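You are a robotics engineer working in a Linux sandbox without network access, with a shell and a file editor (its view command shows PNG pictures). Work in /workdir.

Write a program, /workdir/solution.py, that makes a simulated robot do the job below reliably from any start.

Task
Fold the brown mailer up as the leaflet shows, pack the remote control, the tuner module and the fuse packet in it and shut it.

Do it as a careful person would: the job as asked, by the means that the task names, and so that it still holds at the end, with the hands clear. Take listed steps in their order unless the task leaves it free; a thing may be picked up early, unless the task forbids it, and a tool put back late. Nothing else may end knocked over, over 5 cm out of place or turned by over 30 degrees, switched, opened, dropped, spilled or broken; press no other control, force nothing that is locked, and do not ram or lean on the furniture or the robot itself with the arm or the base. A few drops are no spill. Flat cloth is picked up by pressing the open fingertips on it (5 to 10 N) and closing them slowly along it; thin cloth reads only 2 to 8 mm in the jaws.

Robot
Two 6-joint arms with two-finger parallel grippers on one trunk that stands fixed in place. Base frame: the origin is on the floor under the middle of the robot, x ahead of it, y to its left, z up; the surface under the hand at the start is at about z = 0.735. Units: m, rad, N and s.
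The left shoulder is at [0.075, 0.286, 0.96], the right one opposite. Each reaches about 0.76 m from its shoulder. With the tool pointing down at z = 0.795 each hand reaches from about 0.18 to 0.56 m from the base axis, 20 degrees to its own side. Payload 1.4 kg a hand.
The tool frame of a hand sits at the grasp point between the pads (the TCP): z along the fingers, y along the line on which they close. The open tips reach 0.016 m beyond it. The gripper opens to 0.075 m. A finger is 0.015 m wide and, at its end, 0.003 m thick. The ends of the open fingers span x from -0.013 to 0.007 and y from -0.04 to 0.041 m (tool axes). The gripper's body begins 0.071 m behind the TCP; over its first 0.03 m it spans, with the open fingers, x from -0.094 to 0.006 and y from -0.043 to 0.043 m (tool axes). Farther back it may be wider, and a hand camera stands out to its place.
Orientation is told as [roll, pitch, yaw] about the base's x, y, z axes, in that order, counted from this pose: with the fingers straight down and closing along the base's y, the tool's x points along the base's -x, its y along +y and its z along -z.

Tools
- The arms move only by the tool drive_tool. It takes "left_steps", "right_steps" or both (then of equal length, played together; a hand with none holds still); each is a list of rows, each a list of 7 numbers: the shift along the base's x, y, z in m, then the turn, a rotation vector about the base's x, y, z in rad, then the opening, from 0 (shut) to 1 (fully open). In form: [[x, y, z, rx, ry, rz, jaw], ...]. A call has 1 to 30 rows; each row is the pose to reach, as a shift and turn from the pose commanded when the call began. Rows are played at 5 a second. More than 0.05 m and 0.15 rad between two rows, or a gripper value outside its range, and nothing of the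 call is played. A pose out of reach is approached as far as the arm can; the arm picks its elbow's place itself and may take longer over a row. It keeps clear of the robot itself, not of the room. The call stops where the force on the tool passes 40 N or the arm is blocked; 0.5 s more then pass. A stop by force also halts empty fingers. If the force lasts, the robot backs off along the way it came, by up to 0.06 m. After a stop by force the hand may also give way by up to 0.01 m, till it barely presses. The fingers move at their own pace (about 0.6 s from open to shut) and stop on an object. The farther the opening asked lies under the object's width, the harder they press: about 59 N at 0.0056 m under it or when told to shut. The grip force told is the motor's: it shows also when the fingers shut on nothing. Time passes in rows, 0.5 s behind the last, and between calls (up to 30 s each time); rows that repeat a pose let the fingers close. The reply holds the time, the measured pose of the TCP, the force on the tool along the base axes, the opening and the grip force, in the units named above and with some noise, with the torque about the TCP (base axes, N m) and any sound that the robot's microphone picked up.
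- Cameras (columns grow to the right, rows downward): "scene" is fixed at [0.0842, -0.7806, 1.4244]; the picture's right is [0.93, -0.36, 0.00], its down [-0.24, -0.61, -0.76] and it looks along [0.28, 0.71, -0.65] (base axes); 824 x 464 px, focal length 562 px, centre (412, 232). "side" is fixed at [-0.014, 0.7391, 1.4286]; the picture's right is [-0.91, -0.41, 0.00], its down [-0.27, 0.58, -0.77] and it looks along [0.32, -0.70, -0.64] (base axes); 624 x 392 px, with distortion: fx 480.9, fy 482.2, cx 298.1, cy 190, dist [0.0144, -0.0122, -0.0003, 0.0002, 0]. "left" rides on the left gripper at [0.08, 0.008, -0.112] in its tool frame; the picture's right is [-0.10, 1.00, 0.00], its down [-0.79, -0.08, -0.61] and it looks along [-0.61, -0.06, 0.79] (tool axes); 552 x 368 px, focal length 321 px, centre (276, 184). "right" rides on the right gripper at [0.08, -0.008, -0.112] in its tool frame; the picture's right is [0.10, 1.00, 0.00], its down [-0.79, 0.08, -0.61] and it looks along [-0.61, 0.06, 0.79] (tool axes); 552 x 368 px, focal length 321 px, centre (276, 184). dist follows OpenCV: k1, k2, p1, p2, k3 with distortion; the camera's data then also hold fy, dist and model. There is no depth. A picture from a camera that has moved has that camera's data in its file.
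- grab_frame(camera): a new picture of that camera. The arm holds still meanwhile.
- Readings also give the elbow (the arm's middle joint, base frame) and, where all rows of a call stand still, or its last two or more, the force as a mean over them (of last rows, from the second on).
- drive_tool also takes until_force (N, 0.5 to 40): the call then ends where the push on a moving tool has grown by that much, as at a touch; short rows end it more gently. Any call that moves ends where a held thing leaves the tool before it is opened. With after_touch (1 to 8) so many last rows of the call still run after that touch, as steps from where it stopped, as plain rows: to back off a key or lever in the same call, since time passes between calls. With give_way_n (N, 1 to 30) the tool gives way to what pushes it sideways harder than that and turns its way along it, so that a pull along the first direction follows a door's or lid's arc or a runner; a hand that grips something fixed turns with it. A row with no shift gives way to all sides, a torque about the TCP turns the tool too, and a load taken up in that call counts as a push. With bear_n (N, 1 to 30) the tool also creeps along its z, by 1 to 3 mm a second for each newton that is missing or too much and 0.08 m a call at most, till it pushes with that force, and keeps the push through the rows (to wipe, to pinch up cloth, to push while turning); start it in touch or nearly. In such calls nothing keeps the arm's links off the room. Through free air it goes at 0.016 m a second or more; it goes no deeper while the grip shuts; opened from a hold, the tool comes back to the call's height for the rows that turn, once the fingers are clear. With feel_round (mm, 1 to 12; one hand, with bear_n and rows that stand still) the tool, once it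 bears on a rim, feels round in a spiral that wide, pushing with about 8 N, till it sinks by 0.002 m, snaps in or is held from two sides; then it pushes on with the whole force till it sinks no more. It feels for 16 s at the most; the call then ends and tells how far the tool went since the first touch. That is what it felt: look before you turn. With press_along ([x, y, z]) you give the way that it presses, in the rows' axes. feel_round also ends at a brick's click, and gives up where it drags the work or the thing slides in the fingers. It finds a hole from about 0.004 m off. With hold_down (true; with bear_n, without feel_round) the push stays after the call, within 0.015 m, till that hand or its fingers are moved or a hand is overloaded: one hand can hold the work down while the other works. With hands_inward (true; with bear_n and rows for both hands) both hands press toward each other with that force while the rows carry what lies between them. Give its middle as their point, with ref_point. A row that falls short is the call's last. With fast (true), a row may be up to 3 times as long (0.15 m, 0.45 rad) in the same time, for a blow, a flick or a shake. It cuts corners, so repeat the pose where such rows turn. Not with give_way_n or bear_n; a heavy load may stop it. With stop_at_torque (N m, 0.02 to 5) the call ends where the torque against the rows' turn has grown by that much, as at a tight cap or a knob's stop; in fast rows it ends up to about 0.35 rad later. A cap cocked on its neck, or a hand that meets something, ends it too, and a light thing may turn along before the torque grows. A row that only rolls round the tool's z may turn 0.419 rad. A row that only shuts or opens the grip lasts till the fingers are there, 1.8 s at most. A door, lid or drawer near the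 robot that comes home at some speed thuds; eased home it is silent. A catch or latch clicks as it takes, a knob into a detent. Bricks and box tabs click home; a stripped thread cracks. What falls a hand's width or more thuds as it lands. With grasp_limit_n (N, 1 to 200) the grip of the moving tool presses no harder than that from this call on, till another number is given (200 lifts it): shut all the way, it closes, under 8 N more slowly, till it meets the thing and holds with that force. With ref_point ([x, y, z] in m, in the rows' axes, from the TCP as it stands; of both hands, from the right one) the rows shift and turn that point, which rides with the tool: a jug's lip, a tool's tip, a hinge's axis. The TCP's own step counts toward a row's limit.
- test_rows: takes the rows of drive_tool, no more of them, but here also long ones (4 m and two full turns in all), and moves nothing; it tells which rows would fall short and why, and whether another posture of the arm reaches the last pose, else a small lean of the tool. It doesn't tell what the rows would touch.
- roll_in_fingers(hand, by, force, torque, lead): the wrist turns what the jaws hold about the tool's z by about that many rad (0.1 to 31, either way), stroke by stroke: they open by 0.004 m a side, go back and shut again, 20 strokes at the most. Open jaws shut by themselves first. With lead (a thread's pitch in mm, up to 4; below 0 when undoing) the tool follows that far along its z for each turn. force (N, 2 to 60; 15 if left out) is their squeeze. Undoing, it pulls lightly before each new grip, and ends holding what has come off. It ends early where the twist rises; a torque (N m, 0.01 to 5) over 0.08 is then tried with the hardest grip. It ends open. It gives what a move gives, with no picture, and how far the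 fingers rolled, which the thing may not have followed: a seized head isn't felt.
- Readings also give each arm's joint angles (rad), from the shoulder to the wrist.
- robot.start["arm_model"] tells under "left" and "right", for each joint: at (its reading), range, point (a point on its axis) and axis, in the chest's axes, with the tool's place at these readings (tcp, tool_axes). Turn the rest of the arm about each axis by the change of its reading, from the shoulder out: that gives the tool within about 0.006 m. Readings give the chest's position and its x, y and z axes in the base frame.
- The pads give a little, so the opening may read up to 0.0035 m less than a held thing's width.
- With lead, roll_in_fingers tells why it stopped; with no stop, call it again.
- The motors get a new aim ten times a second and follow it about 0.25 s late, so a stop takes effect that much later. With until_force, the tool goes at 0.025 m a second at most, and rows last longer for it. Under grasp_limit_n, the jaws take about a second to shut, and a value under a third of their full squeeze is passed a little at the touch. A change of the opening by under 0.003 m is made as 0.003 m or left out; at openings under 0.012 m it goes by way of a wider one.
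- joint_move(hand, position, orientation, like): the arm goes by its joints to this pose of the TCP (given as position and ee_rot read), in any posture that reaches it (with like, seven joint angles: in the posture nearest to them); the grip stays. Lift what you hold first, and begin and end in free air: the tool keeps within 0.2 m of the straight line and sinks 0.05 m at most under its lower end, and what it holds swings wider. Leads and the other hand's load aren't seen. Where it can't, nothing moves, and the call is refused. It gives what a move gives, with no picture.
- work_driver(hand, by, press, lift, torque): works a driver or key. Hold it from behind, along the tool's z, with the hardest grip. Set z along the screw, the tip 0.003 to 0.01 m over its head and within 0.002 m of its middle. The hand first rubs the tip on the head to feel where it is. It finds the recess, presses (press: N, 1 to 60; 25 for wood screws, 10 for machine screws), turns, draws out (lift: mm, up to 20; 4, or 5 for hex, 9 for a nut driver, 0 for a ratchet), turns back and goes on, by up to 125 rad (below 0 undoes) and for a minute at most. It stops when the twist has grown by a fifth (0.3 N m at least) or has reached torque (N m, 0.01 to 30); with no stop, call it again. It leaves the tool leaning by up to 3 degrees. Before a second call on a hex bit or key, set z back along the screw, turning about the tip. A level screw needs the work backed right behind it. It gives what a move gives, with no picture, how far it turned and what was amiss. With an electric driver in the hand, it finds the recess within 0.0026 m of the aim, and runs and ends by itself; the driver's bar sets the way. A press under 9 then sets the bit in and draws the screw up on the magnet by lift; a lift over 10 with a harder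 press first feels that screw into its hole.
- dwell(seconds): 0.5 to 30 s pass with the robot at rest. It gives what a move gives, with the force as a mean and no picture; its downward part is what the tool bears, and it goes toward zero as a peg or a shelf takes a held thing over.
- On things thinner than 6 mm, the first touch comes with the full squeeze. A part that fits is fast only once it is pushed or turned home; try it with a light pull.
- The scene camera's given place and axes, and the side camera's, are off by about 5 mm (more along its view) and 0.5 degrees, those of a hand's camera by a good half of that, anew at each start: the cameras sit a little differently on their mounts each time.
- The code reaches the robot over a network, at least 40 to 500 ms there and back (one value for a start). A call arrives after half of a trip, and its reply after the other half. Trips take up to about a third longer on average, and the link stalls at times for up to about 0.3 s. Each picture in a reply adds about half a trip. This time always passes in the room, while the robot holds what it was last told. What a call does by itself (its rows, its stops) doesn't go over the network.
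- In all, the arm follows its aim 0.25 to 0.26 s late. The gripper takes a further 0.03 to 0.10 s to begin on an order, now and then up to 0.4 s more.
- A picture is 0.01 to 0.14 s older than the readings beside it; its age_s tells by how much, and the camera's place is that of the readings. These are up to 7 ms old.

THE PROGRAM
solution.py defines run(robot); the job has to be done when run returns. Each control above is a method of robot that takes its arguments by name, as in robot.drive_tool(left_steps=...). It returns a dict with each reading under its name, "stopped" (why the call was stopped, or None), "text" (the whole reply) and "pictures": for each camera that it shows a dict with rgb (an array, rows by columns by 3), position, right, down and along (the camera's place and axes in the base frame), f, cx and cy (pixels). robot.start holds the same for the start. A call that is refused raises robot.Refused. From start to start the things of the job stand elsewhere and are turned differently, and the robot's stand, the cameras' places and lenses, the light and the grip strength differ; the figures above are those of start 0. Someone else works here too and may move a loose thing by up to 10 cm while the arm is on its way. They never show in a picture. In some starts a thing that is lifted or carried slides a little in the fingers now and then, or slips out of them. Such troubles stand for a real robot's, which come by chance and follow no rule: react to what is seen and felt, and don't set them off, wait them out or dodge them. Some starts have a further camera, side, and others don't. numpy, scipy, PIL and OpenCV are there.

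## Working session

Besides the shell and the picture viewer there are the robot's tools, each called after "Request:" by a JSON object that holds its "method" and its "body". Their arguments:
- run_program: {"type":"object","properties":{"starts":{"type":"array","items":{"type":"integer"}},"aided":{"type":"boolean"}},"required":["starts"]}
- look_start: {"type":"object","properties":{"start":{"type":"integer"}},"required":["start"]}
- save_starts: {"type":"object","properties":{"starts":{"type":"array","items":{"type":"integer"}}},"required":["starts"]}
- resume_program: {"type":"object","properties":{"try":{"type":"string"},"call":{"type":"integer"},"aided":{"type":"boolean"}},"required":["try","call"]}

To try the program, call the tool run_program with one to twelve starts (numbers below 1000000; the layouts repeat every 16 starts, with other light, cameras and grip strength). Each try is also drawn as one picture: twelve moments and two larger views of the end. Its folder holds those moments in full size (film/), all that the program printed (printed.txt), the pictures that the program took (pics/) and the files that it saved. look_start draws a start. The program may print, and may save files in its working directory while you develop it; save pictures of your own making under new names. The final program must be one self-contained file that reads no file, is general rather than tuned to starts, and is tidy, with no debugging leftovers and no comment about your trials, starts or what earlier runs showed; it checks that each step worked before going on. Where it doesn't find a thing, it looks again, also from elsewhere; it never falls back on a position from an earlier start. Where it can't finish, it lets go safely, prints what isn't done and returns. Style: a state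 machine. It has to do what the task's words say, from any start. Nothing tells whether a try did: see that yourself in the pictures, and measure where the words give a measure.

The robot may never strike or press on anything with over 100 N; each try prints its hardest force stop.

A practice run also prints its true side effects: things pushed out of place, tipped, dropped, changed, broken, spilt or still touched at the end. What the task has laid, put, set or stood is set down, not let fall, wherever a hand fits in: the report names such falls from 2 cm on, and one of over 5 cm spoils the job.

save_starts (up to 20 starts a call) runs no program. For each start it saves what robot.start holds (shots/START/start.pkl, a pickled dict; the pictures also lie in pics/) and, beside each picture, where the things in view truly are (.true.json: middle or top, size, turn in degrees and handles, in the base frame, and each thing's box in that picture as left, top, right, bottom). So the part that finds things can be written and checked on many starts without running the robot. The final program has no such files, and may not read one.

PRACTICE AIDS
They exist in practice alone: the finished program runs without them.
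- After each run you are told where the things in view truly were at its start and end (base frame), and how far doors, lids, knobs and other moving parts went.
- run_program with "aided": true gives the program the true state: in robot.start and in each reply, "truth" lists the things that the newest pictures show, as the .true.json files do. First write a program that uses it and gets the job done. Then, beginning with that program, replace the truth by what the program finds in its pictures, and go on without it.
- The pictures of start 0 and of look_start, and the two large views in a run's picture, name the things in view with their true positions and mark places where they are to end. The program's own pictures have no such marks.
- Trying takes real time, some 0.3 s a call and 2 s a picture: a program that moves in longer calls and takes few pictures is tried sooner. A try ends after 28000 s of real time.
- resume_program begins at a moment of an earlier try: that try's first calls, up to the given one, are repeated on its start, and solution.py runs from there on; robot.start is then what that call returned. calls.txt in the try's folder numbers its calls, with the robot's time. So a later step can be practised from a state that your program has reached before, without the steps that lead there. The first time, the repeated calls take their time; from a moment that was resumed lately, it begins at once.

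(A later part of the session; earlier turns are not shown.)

```bash
cd /workdir/dev; cat arm.py; cat seq.py; cat runner.py; cat mk.py
```

```text
# ---------------------------------------------------------------- the arms
STIFFNESS = np.array([80.0, 80.0, 80.0, 10.0, 10.0, 10.0])
PLAY = np.array([0.007, 0.009, 0.009, 0.023, 0.018, 0.018])
PLAY_PER_LOAD = np.array([0, 0.0021, 0.0021, 0, 0, 0])
LAG = np.array([0, 0, 0, 0.42, 0.42, 0.42])
BACKLASH = 0.0022
TIP = np.array([0.0, 0.0, 0.015])
ERROR_SPREAD = np.array([0.008, 0.012, 0.012, 0.06, 0.04, 0.04, 0.03, 0.03, 0.012] + [0.004] * 3 + [0.005] * 3)


class Trouble(Exception):
    """A step cannot go on as planned."""


class Way:
    """A waypoint of the fingertips in the mailer's frame; place, axes and opening carry over where left out."""

    def __init__(self, p=None, R=None, gap=None, force=(0, 0, 0), torque=(0, 0, 0), speed=0.12, swing=False, rows=1):
        self.p, self.R, self.gap, self.load = p, R, gap, np.array([force, torque], float)
        self.speed, self.swing, self.rows = speed, swing, rows

    def mirrored(self):
        m = np.array([1, -1, 1])
        return Way(None if self.p is None else self.p * m, None if self.R is None else self.R * np.outer(m, m),
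                   self.gap, self.load[0] * m, -self.load[1] * m, self.speed, self.swing, self.rows)


class Arm:
    """One arm: the errors of its readings, and the commands that bring the fingertips where they are wanted."""

    def __init__(self, hand, start):
        self.hand, self.side = hand, SIDE[hand]
        self.errors, self.sights, self.mount_seen = np.zeros(15), [], None
        self.read(start)
        self.restart(self.q)
        self.gap = self.gap_read
        p, R = fk(hand, self.q)
        view = View(start["pictures"][hand])
        self.mount_p, self.mount_R = R.T @ (view.C - p), R.T @ view.R

    def read(self, reply):
        self.q = joints_from_reading(self.hand, reply[self.hand + "_joint angles"])
        self.gap_read = reply[self.hand + "_finger_gap"]
        self.force_read = np.array(reply[self.hand + "_contact_force"])

    def restart(self, q):
        self.command = self.wanted = self.aim = q
        self.heading, self.load, self.unsure = np.zeros(6), np.zeros((2, 3)), False

    def tcp(self, q, errors=None):
        errors = self.errors if errors is None else errors
        p, R = fk(self.hand, q + errors[:6])
        return p + errors[6:9], R

    def tip(self, q=None):
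        p, R = self.tcp(self.q - BACKLASH * self.heading if q is None else q)
        return p + R @ TIP, R

    def solve(self, p, R, margin=0.03):
        q = ik(self.hand, p - R @ TIP - self.errors[6:9], R)
        if q is None:
            return None
        q = q - self.errors[:6]
        return q if np.all(q > Q_LOW + margin) and np.all(q < Q_HIGH - margin) else None

    def camera(self, q, errors):
        p, R = self.tcp(q, errors)
        return p + R @ (self.mount_p + errors[9:12]), R @ rexp(errors[12:]) @ self.mount_R

    def learn(self, view, info):
        """Refits the errors of the readings with one more measured place of the hand's camera."""
        spread = np.linalg.inv(info) + np.diag(np.repeat([0.0012, 0.004], 3) ** 2)
        self.sights.append((view.q, view.C, view.R, np.linalg.cholesky(np.linalg.inv(spread)).T))
        self.refit()

    def refit(self):
        def misses(errors):
            out = [errors / ERROR_SPREAD]
            if self.mount_seen is not None:
                out.append((self.mount_p + errors[9:12] - self.mount_seen) / 0.0007)
            for q, C, R, weight in self.sights:
                C_model, R_model = self.camera(q, errors)
                out.append(weight @ np.append(C_model - C, rlog(R_model @ R.T)))
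            return np.concatenate(out)

        self.errors = least_squares(misses, self.errors, x_scale=ERROR_SPREAD, loss="soft_l1", f_scale=2.5,
                                    max_nfev=8).x

    def lead(self, q, load):
        """The command that brings the soft, rubbing joints to q while the fingertips exert a force and a torque."""
        step = q - self.aim
        self.heading = np.clip(self.heading + step / 0.002, -1, 1)
        self.aim, self.load = q, load
        points, axes, p, R = chain(self.hand, q + self.errors[:6])
        push = ((np.cross(p + R @ TIP - points, load[0]) + load[1]) * axes).sum(1)
        play = PLAY + BACKLASH + PLAY_PER_LOAD * np.abs(push - gravity_torque(points, axes, R))
        return np.clip(q + play * self.heading + LAG * step + push / STIFFNESS, Q_LOW + 0.012, Q_HIGH - 0.012)

    def row(self, step):
        (p0, R0), (p, R) = fk(self.hand, self.command), fk(self.hand, step[:6])
        return [*(p - p0).tolist(), *rlog(R @ R0.T).tolist(), float(np.clip(step[6] / 0.075, 0, 1))]


class Rig:
    """Both arms and the cameras, worked in the frame of the mailer."""
    chunk = 30

    def __init__(self, robot):
        self.robot = robot
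        self.arms = {hand: Arm(hand, robot.start) for hand in HANDS}
        self.pose = np.array([0.38, 0.0, 0.0])
        self.fixed = {}
        self.heard = ""

    def take(self, reply):
        for arm in self.arms.values():
            arm.read(reply)
        self.heard += reply["text"]
        return reply

    def resync(self, hand, lift=0.0):
        """Gives the arm a known command again, at the place where it stands."""
        arm = self.arms[hand]
        p, R = fk(hand, np.clip(arm.q, Q_LOW + 0.06, Q_HIGH - 0.06))
        p = p + [0, 0, lift]
        self.take(self.robot.joint_move(hand=hand, position=p.tolist(),
                                        orientation=Rot.from_matrix(R @ DOWN).as_euler("xyz").tolist()))
        arm.restart(ik(hand, p, R))

    def at(self, hand, aimed=False):
        """Place and axes of a hand's fingertips in the mailer's frame, as read or as last aimed."""
        arm, (origin, B) = self.arms[hand], place(self.pose)
        p, R = arm.tip(arm.aim if aimed else None)
        return B.T @ (p - origin), B.T @ R

    def reaches(self, hand, *ways):
        origin, B = place(self.pose)
        ways = [way if hand == "left" else way.mirrored() for way in ways]
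        return all(self.arms[hand].solve(B @ way.p + origin, B @ way.R, 0.06) is not None for way in ways)

    def stretch(self, arm, way, state):
        """The straight piece from state to a waypoint: its rows needed, its sampler and its end."""
        origin, B = place(self.pose)
        q0, load0, gap0 = state
        p0, R0 = arm.tip(q0)
        p1 = p0 if way.p is None else B @ way.p + origin
        R1 = R0 if way.R is None else B @ way.R
        load1, gap1, turn = way.load @ B.T, gap0 if way.gap is None else way.gap, rlog(R1 @ R0.T)

        def joints(u):
            q = arm.solve(p0 + u * (p1 - p0), rexp(u * turn) @ R0, -0.1)
            if q is None:
                raise Trouble(f"the {arm.hand} hand does not reach {np.round(p1, 3)}")
            return q

        q1 = joints(1)

        def sampler(u):
            return q0 + u * (q1 - q0) if way.swing else joints(u), load0 + u * (load1 - load0), gap0 + u * (gap1 - gap0)

        rows = max(way.rows, 5 * np.linalg.norm(p1 - p0) / way.speed, np.linalg.norm(turn) / 0.135)
        return int(np.ceil(rows)), sampler, (q1, load1, gap1)

    def go(self, hands, *ways, **options):
        """Takes one hand or both through waypoints that are written for the left hand."""
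        hands = [hands] if hands in HANDS else hands
        self.move({hand: [way if hand == "left" else way.mirrored() for way in ways] for hand in hands}, **options)

    def move(self, ways, **options):
        """Takes the hands through their waypoints, which they pass together."""
        arms = [self.arms[hand] for hand in ways]
        states = {arm: (arm.aim, arm.load, arm.gap) for arm in arms}
        samples = []
        for k in range(max(map(len, ways.values()))):
            pieces = [self.stretch(arm, ways[arm.hand][k], states[arm]) if k < len(ways[arm.hand])
                      else (1, lambda u, state=states[arm]: state, states[arm]) for arm in arms]
            n = max(piece[0] for piece in pieces)
            samples += [[piece[1]((i + 1) / n) for piece in pieces] for i in range(n)]
            states = {arm: piece[2] for arm, piece in zip(arms, pieces)}
        plan = []
        for sample in samples + samples[-1:]:
            for arm, (q, load, gap) in zip(arms, sample):
                arm.wanted, arm.gap = arm.lead(q, load), gap
            plan.append([np.append(arm.wanted, arm.gap) for arm in self.arms.values()])
        self.play(np.array(plan), arms, **options)

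    def play(self, plan, moving, **options):
        """Sends both arms' joint commands and openings, in as many calls as they need."""
        arms, stops = list(self.arms.values()), 0
        while len(plan):
            rows, last = [], np.array([np.append(arm.command, gap) for arm, gap in zip(arms, plan[0, :, 6])])
            for step in plan:
                n = 1 + int(max(row_size(arm.hand, a[:6], b[:6]) for arm, a, b in zip(arms, last, step)))
                rows += list(np.linspace(last, step, n + 1)[1:])
                last = step
            plan, steps = np.array(rows), {}
            for j, arm in enumerate(arms):
                if arm in moving or not np.allclose(arm.command, arm.wanted):
                    steps[arm.hand + "_steps"] = [arm.row(row) for row in plan[:self.chunk, j]]
                    arm.command = plan[:self.chunk, j, :6][-1]
            reply = self.take(self.robot.drive_tool(**steps, **options))
            if "left the tool" in (reply["stopped"] or "") and stops < 6:
                for arm in arms:
                    arm.command, arm.unsure = arm.q, True
                plan, stops = plan[min(int(re.search(r"row (\d+)", reply["stopped"] + " row 1")[1]), len(plan)) - 1:], stops + 1
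            elif reply["stopped"] or "out of reach" in reply["text"]:
                for arm in arms if reply["stopped"] else moving:
                    arm.restart(arm.q)
                    arm.unsure = True
                raise Trouble("a move was cut short")
            else:
                plan = plan[self.chunk:]

    def look(self, camera):
        view = View(self.robot.grab_frame(camera=camera)["pictures"][camera])
        if camera in self.arms:
            arm = self.arms[camera]
            R = view.R @ arm.mount_R.T
            q = ik(camera, view.C - R @ arm.mount_p, R)
            arm.q = arm.q if q is None else q
            view.q = arm.q - BACKLASH * arm.heading
            view.C, view.R = arm.camera(view.q, arm.errors)
            view.hide_gripper(*arm.tcp(view.q), arm.gap_read, 24 if arm.mount_seen is None else 8)
        elif camera in self.fixed:
            view.C, view.R = self.fixed[camera]
        return view

    def calibrate(self):
        views = [View(p) for name, p in self.robot.start["pictures"].items() if name not in HANDS]
        self.pose, score = search_blank(views[:1], (0.4, 0), 0.25, np.radians(np.arange(-24, 25, 3)))
        for hand in HANDS:
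            self.resync(hand)
        seen = {hand: [] for hand in HANDS}
        back = np.array([0.36 - self.pose[0], -self.pose[1], 0]) * 0.6
        for p, z, x in (((0.0, 0.14, 0.17), (0.1, -0.15, -1), (-1, 0.7, 0)),
                        ((-0.02, 0.10, 0.11), (0.0, -0.8, -1), (-1, 0, 0)),
                        ((0.08, 0.11, 0.11), (0.5, -0.5, -1), (-0.4, 1, 0)),
                        ((0.03, 0.15, 0.12), (-0.05, -0.2, -1), (0.3, 1, 0))):
            ways = {}
            for hand in HANDS:
                m = np.array([1, SIDE[hand], 1])
                ways[hand] = [Way(p * m + back, tool(z * m, x * m), 0.075, speed=0.22, swing=True)]
            self.move(ways)
            for hand, arm in self.arms.items():
                view = self.look(hand)
                seen[hand].append(view)
                if len(arm.sights) < 2:
                    found, _ = search_blank([view], self.pose[:2], 0.08, self.pose[2] + np.radians(np.arange(-9, 10, 3)))
                    (o1, B1), (o0, B0) = place(found), place(self.pose)
                    view.C, view.R = B0 @ B1.T @ (view.C - o1) + o0, B0 @ B1.T @ view.R
                info = fit_camera(view, self.pose, (24, 16, 10, 6, 4, 3, 2, 2))
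                if info is not None:
                    arm.learn(view, info)
        for hand, arm in self.arms.items():
            arm.mount_seen = find_tips(seen[hand], arm.mount_p, arm.mount_R)
            arm.refit()


def row_size(hand, a, b):
    """The step between two commands, as a share of the longest row allowed."""
    (p0, R0), (p1, R1) = fk(hand, a), fk(hand, b)
    return max(np.linalg.norm(p1 - p0) / 0.048, np.linalg.norm(rlog(R1 @ R0.T)) / 0.146)
STEPS=dict(
slide="""
j.H='left' if g.pose[1]>0 else 'right';j.W=OTHER[j.H];dx=np.clip(g.pose[0],.36,.39)-g.pose[0]
if abs(dx)>.008:j.slide(dx);j.park(HANDS);j.see()""",
side1='j.hold(W,40,50);j.back_ear(H);j.pry_side(H);j.park(HANDS);j.see()',
side2='j.hold(H,58,48);j.back_ear(W);j.pry_side(W);j.park(W)',
front='j.front_wall(W)',
fear1='j.pinch_front(W);j.park(H);j.see();j.front_ear(H);j.park(H)',
fear2='j.go(W,Way(gap=.04,rows=2));j.park(W);j.see();j.pinch_front(H);j.see();j.front_ear(W);j.let_go(H);j.park(W)',
back='j.see();j.raise_back()',
lift1='j.let_go(W);j.see();j.lift_side(W);j.pinch_back(W)',
clasp='j.let_go(H);j.see();j.clasp(H);j.see();j.go(W,Way(gap=.03,rows=2),j.ear_grip(87,42,.045,0),Way(at(-10,100,140),across(0,30)),Way(at(-30,240,140),across(30,20),speed=.2));j.see()',
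roll1="""j.roll_side(W);A=j.astride
j.go(W,A(5,14));j.see()
j.go(W,A(20,14),A(20,14,4),A(10,14));j.see()
j.go(W,A(20,14),A(20,0,6),A(10,0));j.see()
j.go(W,A(10,14),A(22,14),A(22,0,6),A(8,0));j.see()
j.go(W,A(2,40));j.see();j.go(W,A(2,0,z=25),A(8,0,z=25))""",
roll2="""j.park(H);j.see();j.lift_side(H);j.roll_side(H);A=j.astride
j.go(H,A(5,14));j.see()
j.go(H,A(20,14),A(20,14,4),A(10,14));j.see()
j.go(H,A(20,14),A(20,0,6),A(10,0));j.see()
j.go(H,A(10,14),A(22,14),A(22,0,6),A(8,0));j.see()""",
free='j.go(HANDS,Way(at(14,94,22),gap=.04,rows=3),Way(at(0,97,95),across(4,34)));j.park(HANDS);j.see()',
)
import traceback,base64
def run(robot):
    names=list(STEPS)
    if STATE:
        r=Spy(robot);g=Rig.__new__(Rig);g.robot=r;j=J(g);A,G,JJ,r.T,r.n=pickle.loads(base64.b64decode(STATE));g.__dict__.update(G);j.__dict__.update(JJ);g.arms={}
        for h in HANDS:g.arms[h]=Arm.__new__(Arm);g.arms[h].__dict__.update({'wanted':A[h]['command'],'unsure':False,**A[h]})
    else:
        r,g,j,key=begin(robot);j.key=key;j.park(HANDS,0)
    def save(n):r.dump('state',(n,r.n,base64.b64encode(pickle.dumps(({h:a.__dict__ for h,a in g.arms.items()},{k:v for k,v in g.__dict__.items() if k not in('robot','arms')},{k:v for k,v in j.__dict__.items() if k not in('rig','go')},r.T,r.n))).decode()))
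    exec(PRE)
    try:
        for i in range(names.index(FIRST),names.index(LAST)+1):
            save(names[i]);r.say('==',names[i],r.n)
            exec(STEPS[names[i]],dict(globals(),r=r,g=g,j=j,H=getattr(j,'H',0),W=getattr(j,'W',0)))
        save('after '+LAST);r.say('== end',r.n)
    except Exception as e:
        r.say('TROUBLE',repr(e),[f.name for f in traceback.extract_tb(e.__traceback__)][2:]);j.see()
"""mk.py FIRST LAST [RUN]: builds solution.py for these steps, resuming from the state that RUN saved."""
import sys,os
from tr import load
a=sys.argv;state=None;exec(open('seq.py').read());names=list(STEPS)
if len(a)>3:
    n,k,state=next(x[2] for x in load(f'../runs/{a[3]}/log.pkl') if x[:2]==('note','state') and x[2][0] in(a[4:] or (a[1],'after '+names[names.index(a[1])-1])));print('call',k)
open('../solution.py','w').write(''.join(open(f+'.py').read() for f in 'kin model vis arm ops dbg real seq runner'.split())+f'FIRST,LAST,STATE={a[1]!r},{a[2]!r},{state!r}\nPRE={os.environ.get("PRE","")!r}\n')
```

```bash
cd /workdir/dev; cat ops.py; cat real.py; cat model.py
```

```text
# ---------------------------------------------------------------- the job
X, Y, Z = np.eye(3)
OTHER = {"left": "right", "right": "left"}
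WORK_X = 0.385


def across(out=0.0, pitch=0.0):
    """Left tool axes, closing along y, camera toward the robot; the hand leans outward and toward the robot."""
    return rx(-np.radians(out)) @ ry(-np.radians(pitch)) @ DOWN


def along(out=0.0, pitch=0.0):
    """Left tool axes, closing along x, camera outward; the hand leans outward and toward the robot."""
    return ry(-np.radians(pitch)) @ rx(-np.radians(out)) @ rz(-np.pi / 2) @ DOWN


def at(x, y, z):
    return np.array([x, y, z]) / 1000


def sole(R):
    """How far the lowest corner of the shut fingertips lies under their middle."""
    return -min((R @ at(x, y, 1))[2] for x in (-6, 7) for y in (-3, 3)) * Z


class Job:
    def __init__(self, rig):
        self.rig, self.go = rig, rig.go
        self.angles = dict.fromkeys(PANELS, 0.0)

    def park(self, hands, rise=60):
        hands = [hands] if hands in HANDS else hands
        ways = {}
        for hand in hands:
            p, R = self.rig.at(hand, True)
            rest = Way(at(-30, 200, 130), rz(-0.7) @ across(15, 15), speed=0.25, swing=True)
            ways[hand] = [Way(rows=2), Way(p + unit(Z - R[:, 2]) * rise / 1000), rest if hand == "left" else rest.mirrored()]
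        self.rig.move(ways)

    def hold(self, hand, x, y):
        R = along(33)
        p = at(x, y, 3) + sole(R)
        self.go(hand, Way(p + 0.07 * Z, R, 0.07, speed=0.25, swing=True), Way(p + 0.012 * Z), Way(p, speed=0.05),
                Way(force=-22 * Z, rows=2))

    def pry(self, hands, hinge, inward, length, R, push=6.0, start=0.0, top=55, moment=0.04):
        """Lifts a flat panel by pushing on its edge, so that it keeps a slope that a finger gets under."""
        start, top = np.radians([start, top])
        depth = np.clip(length * np.sin(start), 0, 0.022)

        def edge(angle):
            return hinge + length * (Z * np.sin(angle) - inward * np.cos(angle)) - 0.002 * inward - depth * Z + sole(R)

        def load(angle):
            lift = moment / length * min(1, (angle - start) / (0.25 + start))
            return inward * (push * np.cos(angle) + lift * np.sin(angle)) + Z * (lift * np.cos(angle) - push * np.sin(angle))

        first = edge(start) - 0.01 * inward
        self.go(hands, Way(first + 0.035 * Z, R, 0, speed=0.25, swing=True), Way(first + 0.01 * Z),
                Way(first, force=-3 * Z, speed=0.05), Way(edge(start), force=3.5 * inward - 3 * Z, speed=0.04),
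                Way(force=5 * inward - 2 * Z, rows=2), Way(force=push * inward - 2 * Z, rows=push // 4), Way(force=load(start)),
                *[Way(edge(a), force=load(a), speed=0.05) for a in np.linspace(start, top, 6)[1:]],
                Way(edge(top) - 0.02 * inward), Way(first + 0.03 * Z))

    def front_wall(self, hand):
        for _ in range(7):
            angle = self.angles["front"]
            if angle > 22:
                break
            if angle < 2.5:
                self.pry(hand, at(-56.5, 60, 0), X, 0.0705, along(12, -8), 12, 0, 35, 0.22)
            else:
                self.pry(hand, at(-56.5, 60, 0), X, 0.0705, along(12, -5), 7, angle, 64, 0.22)
            self.see()
        self.overfold_front(hand)
        self.see()

    def overfold_front(self, hand):
        start = self.angles["front"]

        def push(angle, R, share=1.0):
            turn = ry(np.radians(angle))
            if angle < 90:
                p, force = on("front", at(-127, 60, 1.5), {"front": angle}) - at(3, 0, 22), (3, 0, 3.1)
            else:
                p, force = on("front", at(-108, 60, -3), {"front": angle}), (1, 0, 5)
            return Way(p + sole(R), R, force=turn @ force * share, speed=0.08)

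        R = along(12, -4)
        first = push(start, R).p
        self.go(hand, Way(first + at(-10, 0, 25), R, 0, speed=0.25, swing=True), Way(first - 0.008 * X, speed=0.06),
                Way(first, force=3 * X, speed=0.04, rows=2),
                *[push(a, R) for a in np.linspace(start, 88, 6)[1:]], *[push(a, along(25, 5)) for a in (105, 122, 138)],
                Way(force=6 * (X - Z), rows=15), *[push(a, along(25, 5), 0) for a in (125, 100)],
                Way(at(-85, 60, 60)))

    def front_ear(self, hand):
        def pin(x, y, z, gap, pitch, **more):
            R = along(30, pitch)
            return Way(at(x, y, z) - R[:, 1] * gap / 2000, R, gap / 1000, speed=0.08, **more)

        self.go(hand, Way(at(-95, 135, 55), along(30, 20), 0, speed=0.25, swing=True), pin(-74, 134, 16, 0, 20),
                pin(-55, 134, 16, 0, 20), pin(-35, 126, 16, 0, 14), pin(-24, 112, 18, 0, 4), pin(-21, 104, 22, 64, 0),
                pin(-21, 84, 26, 64, 0), pin(-28, 68, 28, 52, 0), pin(-40, 60, 28, 32, 0), pin(-52, 60, 28, 8, 0),
                Way(rows=5), pin(-36, 62, 28, 44, 0), pin(-22, 82, 28, 60, 0), pin(-22, 112, 28, 60, 0))
        self.see()

    def back_ear(self, hand):
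        name = hand + " back ear"
        pitch = next(p for p in range(0, 41, 5) if self.rig.reaches(hand, Way(at(105, 110, 0), across(-18, p))))
        for _ in range(4):
            if self.angles[name] > 12:
                break
            self.pry(hand, at(86, 95, 0), -Y, 0.051, across(-18, pitch), start=self.angles[name], top=60)
            self.see()

        def face(angle, off=3):
            return Way(on("left back ear", at(86, 134, -off), {"left back ear": angle}), speed=0.09)

        R = across(38, pitch)
        self.go(hand, Way(at(86, 158, 4) + sole(R), R), Way(at(86, 139, 4) + sole(R), speed=0.06),
                *[face(a) for a in np.linspace(30, 172, 7)], Way(force=-3 * Z, rows=5),
                *[face(a, 6) for a in (150, 120, 90, 65)], Way(at(80, 150, 80)))
        self.see()

    def pry_side(self, hand):
        for _ in range(4):
            bend = self.angles[hand + " top"] + self.angles[hand + " inner"]
            if bend > 24:
                break
            self.pry(hand, at(0, 174, 0), -Y, 0.07, across(-18), start=bend, top=76, moment=0.07)
            self.see()

    def ear_grip(self, wall, slant, back=0.0, out=20, **more):
        """Waypoint of a hand on a back ear, with the fingers at a slant to the back wall's normal."""
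        R = ry(-np.radians(wall)) @ across(out, -slant)
        p = on("left back ear", at(94, 117, 1.5), {"back": wall, "left back ear": 90 - out})
        return Way(p - back * R[:, 2], R, **more)

    def raise_back(self):
        """Raises the back wall by its ears in two strokes, and ends pressing the ears down on the base."""
        grip, rig = self.ear_grip, self.rig

        def widest(wall, back):
            return next(s for s in np.arange(42, -40, -2)
                        if all(rig.reaches(hand, grip(wall, s), grip(wall, s, back, 12)) for hand in HANDS))

        def stroke(start, top, slant):
            return [grip(a, slant, force=-2 * Z, torque=-0.16 * Y, rows=2) for a in np.linspace(start, top, 6)[1:]]

        wall = self.angles["back"]
        slant = widest(wall, 0.04)
        self.go(HANDS, grip(wall, slant - 8, 0.055, 12, gap=0.04, speed=0.25, swing=True), grip(wall, slant, 0.02, 12),
                grip(wall, slant, speed=0.06), Way(gap=0, rows=4))
        while slant < 36:
            top = slant + 54
            self.go(HANDS, *stroke(wall, top, slant), *[grip(a, slant) for a in np.linspace(top, 0.5 * top, 3)[1:]])
            wall = 0.5 * top
            lifted = Way(grip(wall, slant).p + 0.006 * Z, speed=0.06)
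            self.go(HANDS, lifted)
            rig.pose = np.array([WORK_X, rig.pose[1], 0])
            self.go(HANDS, lifted, grip(wall, slant))
            slant = widest(wall, 0)
            for hand in HANDS:
                self.go(hand, Way(gap=0.02, rows=2), grip(wall, slant), Way(gap=0, rows=4))
            self.see()
        self.go(HANDS, *stroke(wall, 87, slant), grip(87, slant, 0, 2, force=-9 * Z, torque=-0.05 * Y, rows=2))
        self.see({'back': 87})

    def roll_side(self, hand):
        """Pushes the outer wall upright and backs it with one finger while the other rolls the inner wall down."""
        def corner(outer, top, inner, pitch=34, back=0.0, push=(0, 0)):
            angles = {"left outer": outer, "left top": top, "left inner": inner}
            upper = on("left inner", at(14, 227, -1), angles)
            span = on("left outer", at(14, 123, 0), angles) - upper
            gap, R = min(0.07, np.linalg.norm(span)), across(min(56, np.degrees(np.arctan2(-span[2], span[1]))), pitch)
            return Way(upper + R[:, 1] * gap / 2 + back * Y, R, gap, (0, -push[0], -push[1]), speed=0.06 + 2 * back, rows=2)

        outer, top, inner = (self.angles[f"{hand} {name}"] for name in ("outer", "top", "inner"))
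        self.go(hand, corner(outer, top, inner, 15, 0.05), corner(outer, top, inner, 20, 0.015),
                corner(outer + 8, 8, inner + 7, 25, push=(1, 0)), corner(65, 10, 34, push=(1, 0)), corner(89, 10, 36, push=(2, 1)),
                corner(89, 12, 62, push=(2, 3)), corner(89, 15, 85, push=(2, 3)), corner(89, 17, 105, push=(2, 3)),
                corner(89, 22, 120, push=(2, 3)), corner(89, 40, 120, push=(2, 3)), self.astride(2, 14, z=26))
        self.see()

    def slide(self, shift):
        """Pushes the flat blank along x by the edges of both side flaps."""
        way, R = np.sign(shift) * X, along(8, -14 * np.sign(shift))
        start = at(0, 205, 0) - 0.064 * way + sole(R)
        end = start + (0.0095 + abs(shift)) * way
        self.go(HANDS, Way(start + 0.04 * Z, R, 0, speed=0.25, swing=True), Way(start + 0.01 * Z),
                Way(start, force=-2.5 * Z, speed=0.05), Way(force=2.5 * (way - Z)), Way(end, force=2.5 * (way - Z), speed=0.05),
                Way(force=2.5 * (way - Z), rows=2), Way(end - 0.01 * way + 0.004 * Z), Way(end - 0.01 * way + 0.04 * Z))

    def pinch_front(self, hand):
        """Holds the front wall upright and the mailer down."""
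        def grip(wall, rise=0.0, **more):
            return Way(on("front", at(-90, 42, 1.5), {"front": wall}) + rise * Z, along(35, 90 - wall), **more)

        wall = self.angles["front"]
        self.go(hand, grip(wall - 8, 0.06, gap=0.05, speed=0.25, swing=True), grip(wall), Way(gap=0, rows=4),
                grip(86, rows=2), Way(force=-14 * Z, rows=2))

    def lift_side(self, hand):
        """Creases an outer wall by carrying its inner wall up and part of the way back."""
        def grip(outer, bend, back=0.0, **more):
            R = across(90 - outer - bend, 22)
            p = on("left inner", at(-14, 220, 1.5), {"left outer": outer, "left top": 5, "left inner": bend - 5})
            return Way(p - back * R[:, 2], R, **more)

        outer = self.angles[hand + " outer"]
        bend = max(36 - outer, self.angles[hand + " top"] + self.angles[hand + " inner"])
        self.go(hand, grip(outer, bend + 8, 0.05, gap=0.04, speed=0.25, swing=True), grip(outer, bend, 0.034),
                grip(outer, bend, speed=0.08), Way(gap=0, rows=4),
                *[grip(a, b, force=rx(np.radians(a)) @ (0, 0, 2)) for a, b in np.linspace((outer, bend), (82, 8), 7)[1:]],
                Way(rows=2), grip(60, 18), grip(36, 24), Way(gap=0.04, rows=2), grip(36, 24, 0.055), Way(at(-30, 240, 135)))
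        self.see({hand + ' outer': 37, hand + ' top': 3, hand + ' inner': 19})

    def astride(self, force, gap, rows=3, z=15):
        """Waypoint of a hand astride a side wall, with its palm bearing on the wall's top."""
        R = across(0, 34)
        return Way(at(14, 98.5 - gap / 2 if gap else 94.5, z), R, gap / 1000, (0, -1, -force),
                   np.cross(R @ at(7, 0, -79), -force * Z) * (z < 20), rows=rows)

    def push_front(self, hand, force):
        R = along(30, 10)
        self.go(hand, Way(at(-95, 30, 100), R, 0, speed=0.25, swing=True), Way(at(-90, 30, 58)), Way(at(-70, 30, 58), force=3 * X, speed=0.06),
                Way(at(-58, 30, 60), force=force * (X - 0.4 * Z), rows=4), Way(force=force * (X - 0.4 * Z), rows=4), Way(at(-80, 30, 58), rows=3), Way(at(-95, 30, 100)))

    def clasp(self, hand):
        """Keeps both long walls upright: one finger pushes the front wall, the other bears on the back ear."""
        R, force = along(54, 10) @ rz(np.pi), np.array([8, -2.5, -18])
        self.go(hand, Way(at(-50, 130, 125), across(35, 20), 0.075, speed=0.25, swing=True),
                Way(at(-50, 90, 105), R, speed=0.25, swing=True), Way(at(-50, 65, 67)),
                Way(at(-23, 65, 62), force=X, speed=0.05), Way(force=X, rows=2), Way(at(-23, 65, 51), force=2 * X - 5 * Z, speed=0.03),
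                Way(at(-22, 52, 51), force=(3, -2, -8), speed=0.03), Way(force=force, rows=3))
        self.see()
        self.lean(hand, force, 0.071)

    def lean(self, hand, force, gap=None):
        """Makes a hand exert a force at the place where it has got to."""
        self.rig.move({hand: [Way(*self.rig.at(hand), gap, force * [1, SIDE[hand], 1], rows=2)]})

    def pinch_back(self, hand):
        grip = self.ear_grip
        self.go(hand, Way(at(-10, 100, 135), across(0, 35), 0.036, speed=0.2), grip(87, 42, 0.045, 0), grip(87, 42, 0, 0, speed=0.08),
                Way(gap=0, rows=4), Way(force=-9 * Z, torque=-0.05 * Y, rows=2))

    def let_go(self, hands, gap=0.03):
        self.go(hands, Way(gap=gap, rows=2))
        self.park(hands)


import inspect
class J(Job):
    cams=('scene','left','right')
    def see(s,expect={},**k):
        r=s.rig.robot;g=s.rig
        V={c:g.look(c) for c in s.cams}
        g.pose=r.pose()+s.offset;s.angles.update(expect);s.angles.update({k:t['now'] for k,t in r.fresh.items() if 'now' in t});tag=inspect.stack()[1].function;note(g,tag)
        r.dump('see',dict(tag=tag,fresh=list(r.fresh),pose=g.pose,angles=dict(s.angles),cams={c:(v.C,v.R) for c,v in V.items()},arms={h:(a.q,a.heading,a.errors,a.gap_read) for h,a in g.arms.items()}))
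def begin(robot):
    r=Spy(robot);g=Rig(r);j=J(g);g.calibrate();j.offset=g.pose-r.pose();r.say('offset',mm(j.offset))
    return r,g,j,tuple((r.pose()[:2]*1e3).round().astype(int))


# ---------------------------------------------------------------- the mailer's panels
def cut_blank():
    """Each panel of the flat blank: its parent, a point and the axis of its crease, and its outline."""
    def whole(half):
        return half + [(x, -y) for x, y in half[::-1]]

    panels = {
        "base": (None, (0, 0), (0, 1), whole([(-56.5, 98), (56.5, 98)])),
        "front": ("base", (-56.5, 0), (0, 1), whole([(-116, 4), (-121, 9.5), (-127, 11), (-127, 95), (-56.5, 95)])),
        "back": ("base", (56.5, 0), (0, -1), whole([(56.5, 95), (127, 95)])),
        "lid": ("back", (127, 0), (0, -1), whole([(127, 87), (237, 87)])),
        "flap": ("lid", (237, 0), (0, -1), whole([(237, 83), (283, 83), (295, 78), (301, 65)]))}
    for hand, s in SIDE.items():
        ear = [(59, 95), (59, 143), (62, 146), (109, 146), (124, 121), (124, 95)]
        for name, parent, outline in (
                ("front ear", "front", [(-x, y) for x, y in ear[::-1]]),
                ("back ear", "back", ear),
                ("wing", "lid", [(129, 87), (131.5, 102), (138, 115), (155, 135), (176, 149), (207, 149), (230, 87)]),
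                ("outer", "base", [(-57, 98), (-57, 169), (57, 169), (57, 98)]),
                ("top", hand + " outer", [(-52.7, 169), (-52.7, 176), (52.7, 176), (52.7, 169)]),
                ("inner", hand + " top", [(-52.7, 176), (-50, 245), (50, 245), (52.7, 176)])):
            panels[f"{hand} {name}"] = (parent, (0, s * outline[0][1]), (s, 0), [(x, s * y) for x, y in outline][::int(s)])
    return {name: (parent, np.array([*point, 1.5]) / 1000, np.array([*axis, 0.0]),
                   np.array([(x, y, 1.5) for x, y in outline]) / 1000)
            for name, (parent, point, axis, outline) in panels.items()}


PANELS = cut_blank()


def folded(angles):
    """Turn and shift of each panel for these angles of the creases (degrees)."""
    frames = {None: (np.eye(3), np.zeros(3))}
    for name, (parent, point, axis, _) in PANELS.items():
        R, t = frames[parent]
        turn = rexp(axis * np.radians(angles.get(name, 0.0)))
        frames[name] = (R @ turn, t + R @ (point - turn @ point))
    return frames


def on(panel, point, angles):
    """Where a point of the flat blank gets to with its panel."""
    R, t = folded(angles)[panel]
    return R @ point + t
```

```bash
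cd /workdir/dev; cat kin.py vis.py dbg.py; cat ../runs/018_start8/log.txt | tail -30
```

```text
import re

import cv2
import numpy as np
from scipy.spatial.transform import Rotation as Rot

HANDS = ("left", "right")
SIDE = {"left": 1.0, "right": -1.0}
DOWN = np.diag([-1.0, 1.0, -1.0])
WRIST_TO_TCP = np.array([0.044, 0.0, 0.1663])
Q_LOW = np.array([-2.58, -1.535, -1.15, -3.106, -1.535, -2.059])
Q_HIGH = np.array([2.58, 2.059, 1.483, -0.035, 1.535, 2.059])


def rx(a):
    c, s = np.cos(a), np.sin(a)
    return np.array([[1, 0, 0], [0, c, -s], [0, s, c]])


def ry(a):
    c, s = np.cos(a), np.sin(a)
    return np.array([[c, 0, s], [0, 1, 0], [-s, 0, c]])


def rz(a):
    c, s = np.cos(a), np.sin(a)
    return np.array([[c, -s, 0], [s, c, 0], [0, 0, 1]])


def rexp(v):
    return cv2.Rodrigues(np.asarray(v, float))[0]


def rlog(R):
    v = np.array([R[2, 1] - R[1, 2], R[0, 2] - R[2, 0], R[1, 0] - R[0, 1]]) / 2
    sine = np.linalg.norm(v)
    return v * np.arctan2(sine, (np.trace(R) - 1) / 2) / sine if sine > 1e-12 else v


def unit(v):
    v = np.asarray(v, float)
    return v / np.linalg.norm(v)


def joints_from_reading(hand, a):
    s = SIDE[hand]
    return np.array([-s * a[0], a[1], a[3] - np.pi / 2, a[4] - np.pi / 2, s * (a[5] - np.pi / 2), s * a[6]])


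def chain(hand, q):
    """Points and axes of the six joints, and the tool's position and axes."""
    R1 = rz(q[0])
    p1 = np.array([0.06, 0.3 * SIDE[hand], 0.96])
    p2 = p1 + 0.02 * R1[:, 0]
    p3 = p2 + R1 @ ry(q[1]) @ [0, 0, 0.264]
    p4 = p3 + R1 @ ry(q[1] + q[2]) @ [0.245, 0, 0.06]
    R4 = R1 @ ry(q[1] + q[2] + q[3])
    p5 = p4 - 0.074 * R4[:, 2]
    R5 = R4 @ rx(q[4])
    R = R5 @ rz(q[5]) @ DOWN
    axes = np.array([R1[:, 2], R1[:, 1], R1[:, 1], R1[:, 1], R4[:, 0], R5[:, 2]])
    return np.array([p1, p2, p3, p4, p5, p5]), axes, p5 + R @ WRIST_TO_TCP, R


def fk(hand, q):
    return chain(hand, q)[2:]


def ik(hand, p, R):
    """Joint angles for a TCP pose, or None where the arm is too short for it."""
    w = p - R @ WRIST_TO_TCP - [0.06, 0.3 * SIDE[hand], 0.96]
    q1 = np.arctan2(w[1], w[0])
    M = rz(-q1) @ R @ DOWN
    q5 = -np.arcsin(np.clip(M[1, 2], -1, 1))
    pitch = np.arctan2(M[0, 2], M[2, 2])
    q6 = np.arctan2(M[1, 0], M[1, 1])
    r = np.hypot(w[0], w[1]) - 0.02 + 0.074 * np.sin(pitch)
    z = w[2] + 0.074 * np.cos(pitch)
    upper, fore, d = 0.264, np.hypot(0.245, 0.06), np.hypot(r, z)
    if not 0.1 < d < upper + fore - 0.002:
        return None
    bend = np.arccos((d * d - upper ** 2 - fore ** 2) / (2 * upper * fore))
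    q2 = np.arctan2(r, z) - np.arctan2(fore * np.sin(bend), upper + fore * np.cos(bend))
    q3 = bend - np.arctan2(0.245, 0.06)
    return np.array([q1, q2, q3, pitch - q2 - q3, q5, q6])


def gravity_torque(points, axes, R):
    """Torque of the arm's own weight about each joint."""
    links = ((1.47, (points[1] + points[2]) / 2), (0.98, (points[2] + points[3]) / 2),
             (0.47, 0.3 * points[3] + 0.7 * points[4]), (0.9, points[4] + 0.06 * R[:, 2]))
    torque = np.zeros(6)
    for j in range(1, 5):
        lever = sum(m * (c - points[j]) for m, c in links[j - 1:])
        torque[j] = 9.81 * (lever[0] * axes[j, 1] - lever[1] * axes[j, 0])
    return torque


def tool(z, x):
    """Tool axes with the fingers along z and the camera's side toward x."""
    z = unit(z)
    x = unit(np.asarray(x, float) - z * np.dot(x, z))
    return np.array([x, np.cross(z, x), z]).T


# ---------------------------------------------------------------- pictures of the flat blank
from scipy.ndimage import gaussian_filter1d
from scipy.optimize import least_squares

BOARD_Z = 0.746
CARD = 0.003
OUTLINE = 1e-3 * np.array([
    (-127, 11), (-127, 95), (-124, 95), (-124, 121), (-109, 146), (-62, 146), (-59, 143), (-59, 98), (-57, 98),
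    (-57, 169), (-52.7, 169), (-52.7, 176), (-50, 244), (-39, 244), (-38, 247), (-20, 247), (-19, 244), (19, 244),
    (20, 247), (38, 247), (39, 244), (50, 244), (52.7, 176), (52.7, 169), (57, 169), (57, 98), (59, 98), (59, 143),
    (62, 146), (109, 146), (124, 121), (124, 95), (127, 95), (129, 88), (131.5, 102), (138, 115), (155, 135),
    (176, 149), (207, 149), (230, 87), (237, 87), (237, 83), (283, 83), (295, 78), (301, 65), (301, 0)])
FINGER = 1e-3 * np.array([(8, 0, 15), (-6, 0, 15), (8, 2, 15), (-6, 2, 15), (10, 23, -53), (10, 23, -75),
                          (10, 0, -75), (-60, 0, -75), (-60, 23, -75)])
PALM = 1e-3 * np.array([(x, y, z) for x in (12, -94) for y in (-62, 62) for z in (-64, -100)])
SEEN_TIP = np.array([0.0055, 0.0380, 0.0125])


class View:
    """A picture with its camera; for a hand's camera also the pixels that the gripper hides."""

    def __init__(self, picture):
        self.rgb = picture["rgb"]
        self.C = np.array(picture["position"], float)
        u, _, v = np.linalg.svd(np.array([picture["right"], picture["down"], picture["along"]], float).T)
        self.R = u @ v
        self.f = np.array([picture["f"], picture.get("fy", picture["f"])], float)
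        self.c = np.array([picture["cx"], picture["cy"]], float) - 0.5
        self.dist = np.array(picture.get("dist", np.zeros(5)), float)
        self.smooth = cv2.GaussianBlur(self.rgb.astype(np.float32), (0, 0), 0.7)
        self.brown = self.smooth[..., 0] - self.smooth[..., 2]
        self.free = np.ones(self.rgb.shape[:2], np.float32)

    def project(self, P):
        X = (P - self.C) @ self.R
        xy = X[..., :2] / np.maximum(X[..., 2:], 1e-3)
        r2 = np.minimum((xy ** 2).sum(-1, keepdims=True), 1.5)
        return xy * (1 + self.dist[0] * r2 + self.dist[1] * r2 ** 2) * self.f + self.c

    def ray(self, uv):
        xy = (np.asarray(uv, float) - self.c) / self.f
        return np.concatenate([xy, np.ones_like(xy[..., :1])], -1) @ self.R.T

    @staticmethod
    def sample(image, uv):
        return cv2.remap(image, np.clip(uv, -1e4, 1e4).astype(np.float32), None, cv2.INTER_LINEAR)

    def hide(self, points, margin):
        hull = cv2.convexHull(np.clip(self.project(points), -5e3, 5e3).round().astype(np.int32))
        cv2.fillConvexPoly(self.free, hull, 0)
        cv2.polylines(self.free, [hull], True, 0, 2 * margin)

    def hide_gripper(self, p, R, gap, margin):
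        for s in (1, -1):
            self.hide(((FINGER + [0, gap / 2, 0]) * [1, s, 1]) @ R.T + p, margin)
        self.hide(PALM @ R.T + p, margin)


def outline_points():
    """Points along the flat blank's rim with their outward normals, without the narrow cuts."""
    points, normals = [], []
    for s in (1, -1):
        rim = OUTLINE * [1, s]
        for a, b in zip(rim[:-1], rim[1:]):
            length, t = np.linalg.norm(b - a), unit(b - a)
            for u in np.arange(0.003, length - 0.002, 0.004):
                p = a + t * u
                if not (0.056 < abs(p[0]) < 0.0605 and abs(p[1]) < 0.152):
                    points.append([p[0], p[1], CARD])
                    normals.append([-s * t[1], s * t[0], 0])
    return np.array(points), np.array(normals)


RIM, RIM_NORMAL = outline_points()


def place(pose):
    """Origin and axes of the mailer's frame for a pose (x, y, yaw)."""
    return np.array([pose[0], pose[1], BOARD_Z]), rz(pose[2])


def search_blank(views, centre, reach, yaws):
    """Best pose of the flat blank within reach of centre, and how much of its rim shows there."""
    cell, half = 0.003, 112
    n = half + int(reach / cell)
    gx, gy = np.meshgrid(*[c + cell * np.arange(-n, n + 1) for c in centre], indexing="ij")
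    ground = np.stack([gx, gy, np.full_like(gx, BOARD_Z + CARD)], -1)
    contrast = 0
    for view in views:
        uv = view.project(ground)
        free = (view.sample(view.free, uv) > 0.99).astype(np.float32)
        tint = view.sample(view.brown / (view.smooth[..., 0] + 60), uv)
        around = cv2.GaussianBlur(tint * free, (0, 0), 4) / (cv2.GaussianBlur(free, (0, 0), 4) + 1e-4)
        contrast = contrast + np.tanh((tint - around) / 0.06) * free
    best = (-1, None)
    for yaw in yaws:
        rim = np.vstack([OUTLINE, OUTLINE[::-1] * [1, -1]]) @ rz(yaw)[:2, :2].T
        shape = np.zeros((2 * half + 1,) * 2, np.float32)
        cv2.fillPoly(shape, [((rim[:, ::-1] / cell + half) * 16).round().astype(np.int32)], 1, shift=4)
        shape -= cv2.GaussianBlur(shape, (0, 0), 3)
        score = cv2.matchTemplate(contrast, shape / np.abs(shape).sum(), cv2.TM_CCORR)
        i, j = np.unravel_index(score.argmax(), score.shape)
        if score[i, j] > best[0]:
            best = (score[i, j], np.array([gx[i + half, 0], gy[0, j + half], yaw]))
    return best[1], best[0]


def fit_camera(view, pose, reaches, loose=(0.03, 0.1)):
    """Moves the view's camera till the flat blank's rim fits; gives the fit's information matrix or None."""
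    origin, B = place(pose)
    P, N = RIM @ B.T + origin, RIM_NORMAL @ B.T
    prior, moved = np.diag(np.repeat(loose, 3) ** -2.0), np.zeros(6)
    for reach in reaches:
        uv = view.project(P)
        n = (view.project(P + 1e-4 * np.cross(N, [0, 0, 1])) - uv)[:, ::-1] * [1, -1]
        n /= np.linalg.norm(n, axis=1, keepdims=True) + 1e-12
        n *= np.sign(((view.project(P + 1e-4 * N) - uv) * n).sum(1, keepdims=True))
        s = np.arange(-reach - 1, reach + 1.01, 0.25)
        line = uv[:, None] + n[:, None] * s[:, None]
        free = view.sample(view.free, line) > 0.99
        free = cv2.erode(free.astype(np.uint8), np.ones((1, 13), np.uint8))
        drop = -4 * gaussian_filter1d(view.sample(view.brown, line), 2.5, axis=1, order=1) * free
        k = (drop * np.exp(-0.3 * (s / reach) ** 2)).argmax(1)
        strength, shown = drop[np.arange(len(k)), k], free[:, len(s) // 2] > 0
        if shown.sum() < 40:
            return None
        ok = shown & (np.abs(s[k]) < reach) & (strength > max(2.0, 0.4 * np.percentile(strength[shown], 75)))
        shifts = [np.broadcast_to(e, P.shape) for e in np.eye(3)] + [np.cross(e, P - view.C) for e in np.eye(3)]
        J = np.array([((view.project(P - 1e-5 * d) - uv) * n).sum(1) * 1e5 for d in shifts]).T[ok]
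        miss, step, scale = s[k][ok], np.zeros(6), max(reach / 5, 0.5)
        for spread in (3, 2, 1, 1):
            w = 1 / (1 + ((miss - J @ step) / (spread * scale)) ** 2) / (2.5 * scale) ** 2
            info = J.T @ (J * w[:, None]) + prior
            step = np.linalg.solve(info, J.T @ (w * miss) - prior @ moved)
        moved += step
        view.C, view.R = view.C + step[:3], rexp(step[3:]) @ view.R
    good = (np.abs(miss - J @ step) < 1.0).sum()
    return info if good > max(60, 0.4 * shown.sum()) else None


def find_tips(views, mount_p, mount_R):
    """Where a hand's camera sits in its tool frame, from the open fingertips in several of its pictures."""
    card = np.max([v.brown / np.percentile(v.brown, 90) for v in views], axis=0)
    view, rows, aims = views[0], [], []
    for s in (1, -1):
        tip = SEEN_TIP * [1, s, 1]
        X = (np.array([tip, tip + [-0.006, 0.002 * s, -0.02]]) - mount_p) @ mount_R
        near, root = X[:, :2] / X[:, 2:] * view.f + view.c
        t = unit(near - root)
        a, b = np.meshgrid(np.arange(-45, 30, 0.25), np.arange(-35, 35.1, 0.5), indexing="ij")
        uv = near + a[..., None] * t + b[..., None] * [t[1], -t[0]]
        patch = View.sample(card, uv)
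        labels = cv2.connectedComponents((patch < 0.55 * np.median(patch[-120:])).astype(np.uint8))[1]
        counts = np.bincount(labels[0], minlength=2)[1:]
        finger = labels == counts.argmax() + 1
        end = np.nonzero(finger.any(1))[0]
        if counts.max() == 0 or not 60 < end[-1] < len(patch) - 8:
            return None
        apex = uv[end[-1] - 6][finger[end[-1] - 6]].mean(0) + 1.5 * t
        d = unit(mount_R @ np.append((apex - view.c) / view.f, 1))
        rows.append(np.eye(3) - np.outer(d, d))
        aims.append(rows[-1] @ tip)
    found = np.linalg.lstsq(np.vstack(rows), np.concatenate(aims), rcond=None)[0]
    return found if np.linalg.norm(found - mount_p) < 0.014 else None


import pickle,time
SHORT={'front wall':'front','back wall':'back','lid':'lid','tuck flap':'flap'}
for h in HANDS: SHORT.update({h+' front ear':h+' front ear',h+' back ear':h+' back ear',h+' lid wing':h+' wing',h+' outer wall':h+' outer',h+' wall top':h+' top',h+' inner wall':h+' inner'})
class Spy:
    """Development wrapper: logs every call with the truth."""
    verbose=False
    def __init__(s,robot,f=None):
        s._r=robot;s.start=robot.start;s.Refused=robot.Refused;s.f=f or open('log.txt','w');s.p=None if f else open('log.pkl','wb');s.T={};s.t=0;s.n=0;s._see(robot.start);s.shown={}
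        s._d('start',{},robot.start)
    def _d(s,*x):
        if s.p: pickle.dump(x,s.p);s.p.flush()
    def _see(s,r):
        s.fresh={SHORT.get(t['name'].replace('brown mailer ',''),t['name']):t for t in r.get('truth',[])};s.T.update(s.fresh);s.t=r.get('t',s.t)
    def __getattr__(s,n):
        def f(**k):
            s.n+=1;r=getattr(s._r,n)(**k);s._see(r);s._d(n,k,r)
            if n not in('grab_frame','test_rows'):
                ex=[l for l in r['text'].split('\n') if not l.startswith(('t:','left_','right_','chest','stop')) and 'allow a turn' not in l]
                if s.verbose: s.say('   ',s.angles(),*[h[0]+mm(np.array(r[h+'_contact_force'])/1e3)+'%.0f'%(r[h+'_finger_gap']*1e3) for h in HANDS])
                if ex or r['stopped']: s.say('!',r['stopped'] or '',*ex)
            return r
        return f
    def say(s,*a): print('%.0f'%s.t,*a,file=s.f,flush=True)
    def dump(s,tag,x): s._d('note',tag,x)
    def angles(s):
        o=[]
        for k,t in s.T.items():
            if 'now' in t and abs(t['now']-s.shown.get(k,0))>2.5: s.shown[k]=t['now'];o.append((''.join(w[0] for w in k.split()) if ' ' in k else k)+'=%.0f'%t['now'])
        return ' '.join(o)
    def pose(s): b=s.T['brown mailer'];return np.array([*b['centre'][:2],np.radians((b['yaw']+180)%180-90)])
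def mm(v): return '('+','.join('%.0f'%(x*1e3) for x in v)+')'
def note(g,tag):
    r=g.robot;p=r.pose();b=r.T['brown mailer']
    r.say(tag,*[h[0]+mm(g.at(h)[0]-g.at(h,True)[0])+'F'+mm(g.arms[h].force_read/1e3) for h in HANDS],mm([*p[:2],b['centre'][2]-.747]),'%.0f'%np.degrees(p[2]),r.angles())
208 == clasp 121
209     lfe=73 rfe=100 rt=4 ri=23 front=75 lt=4 li=23 rbe=70 lbe=68 back=86 l(3,-2,4)2 r(-2,0,-1)40
212      l(3,-1,4)2 r(1,-0,1)40
212 <module> l(-6,-2,-7)F(3,-1,4) r(-2,3,-5)F(1,-0,1) (399,2,1) 2 
219     rfe=93 front=89 l(2,-0,5)2 r(-7,-4,9)75
220      l(3,-0,5)2 r(-14,-3,19)74
220 clasp l(-7,-0,-8)F(3,-0,5) r(2,-2,1)F(-14,-3,19) (400,1,0) 4 
222     front=92 l(2,-1,4)2 r(-8,2,16)72
222 <module> l(-7,-0,-8)F(2,-1,4) r(1,-2,-3)F(-8,2,16) (401,1,0) 4 rbe=67
224     rbe=63 lw=-8 l(-0,0,-1)40 r(-10,-0,17)72
227     ro=3 rbe=60 back=91 l(-3,0,0)41 r(-6,0,14)72
227 <module> l(-3,1,-1)F(-3,0,0) r(11,-10,-12)F(-6,0,14) (410,1,6) 5 
227 == roll1 140
236     ro=8 front=80 lo=34 lt=12 li=36 rbe=68 l(-1,2,-1)2 r(-1,4,6)71
240     ro=-0 ri=20 front=77 lo=13 lt=6 li=24 back=42 l(-2,-1,-0)41 r(-2,4,10)71
240 lift_side l(-2,-0,-2)F(-2,-1,-0) r(21,-32,-36)F(-2,4,10) (421,-13,7) 9 
243      l(-1,-2,0)70 r(-1,-1,4)71
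243 ! stopped in row 9 (left hand): the force on the tool passed its limit at 40 N (the readings are from after the stop); the commanded pose is now the measured one
243 TROUBLE Trouble('a move was cut short') ['roll_side', 'go', 'move', 'play']
243 run l(-1,1,0)F(-1,-2,0) r(-1,0,-0)F(-1,-1,4) (421,-13,7) 9 
```

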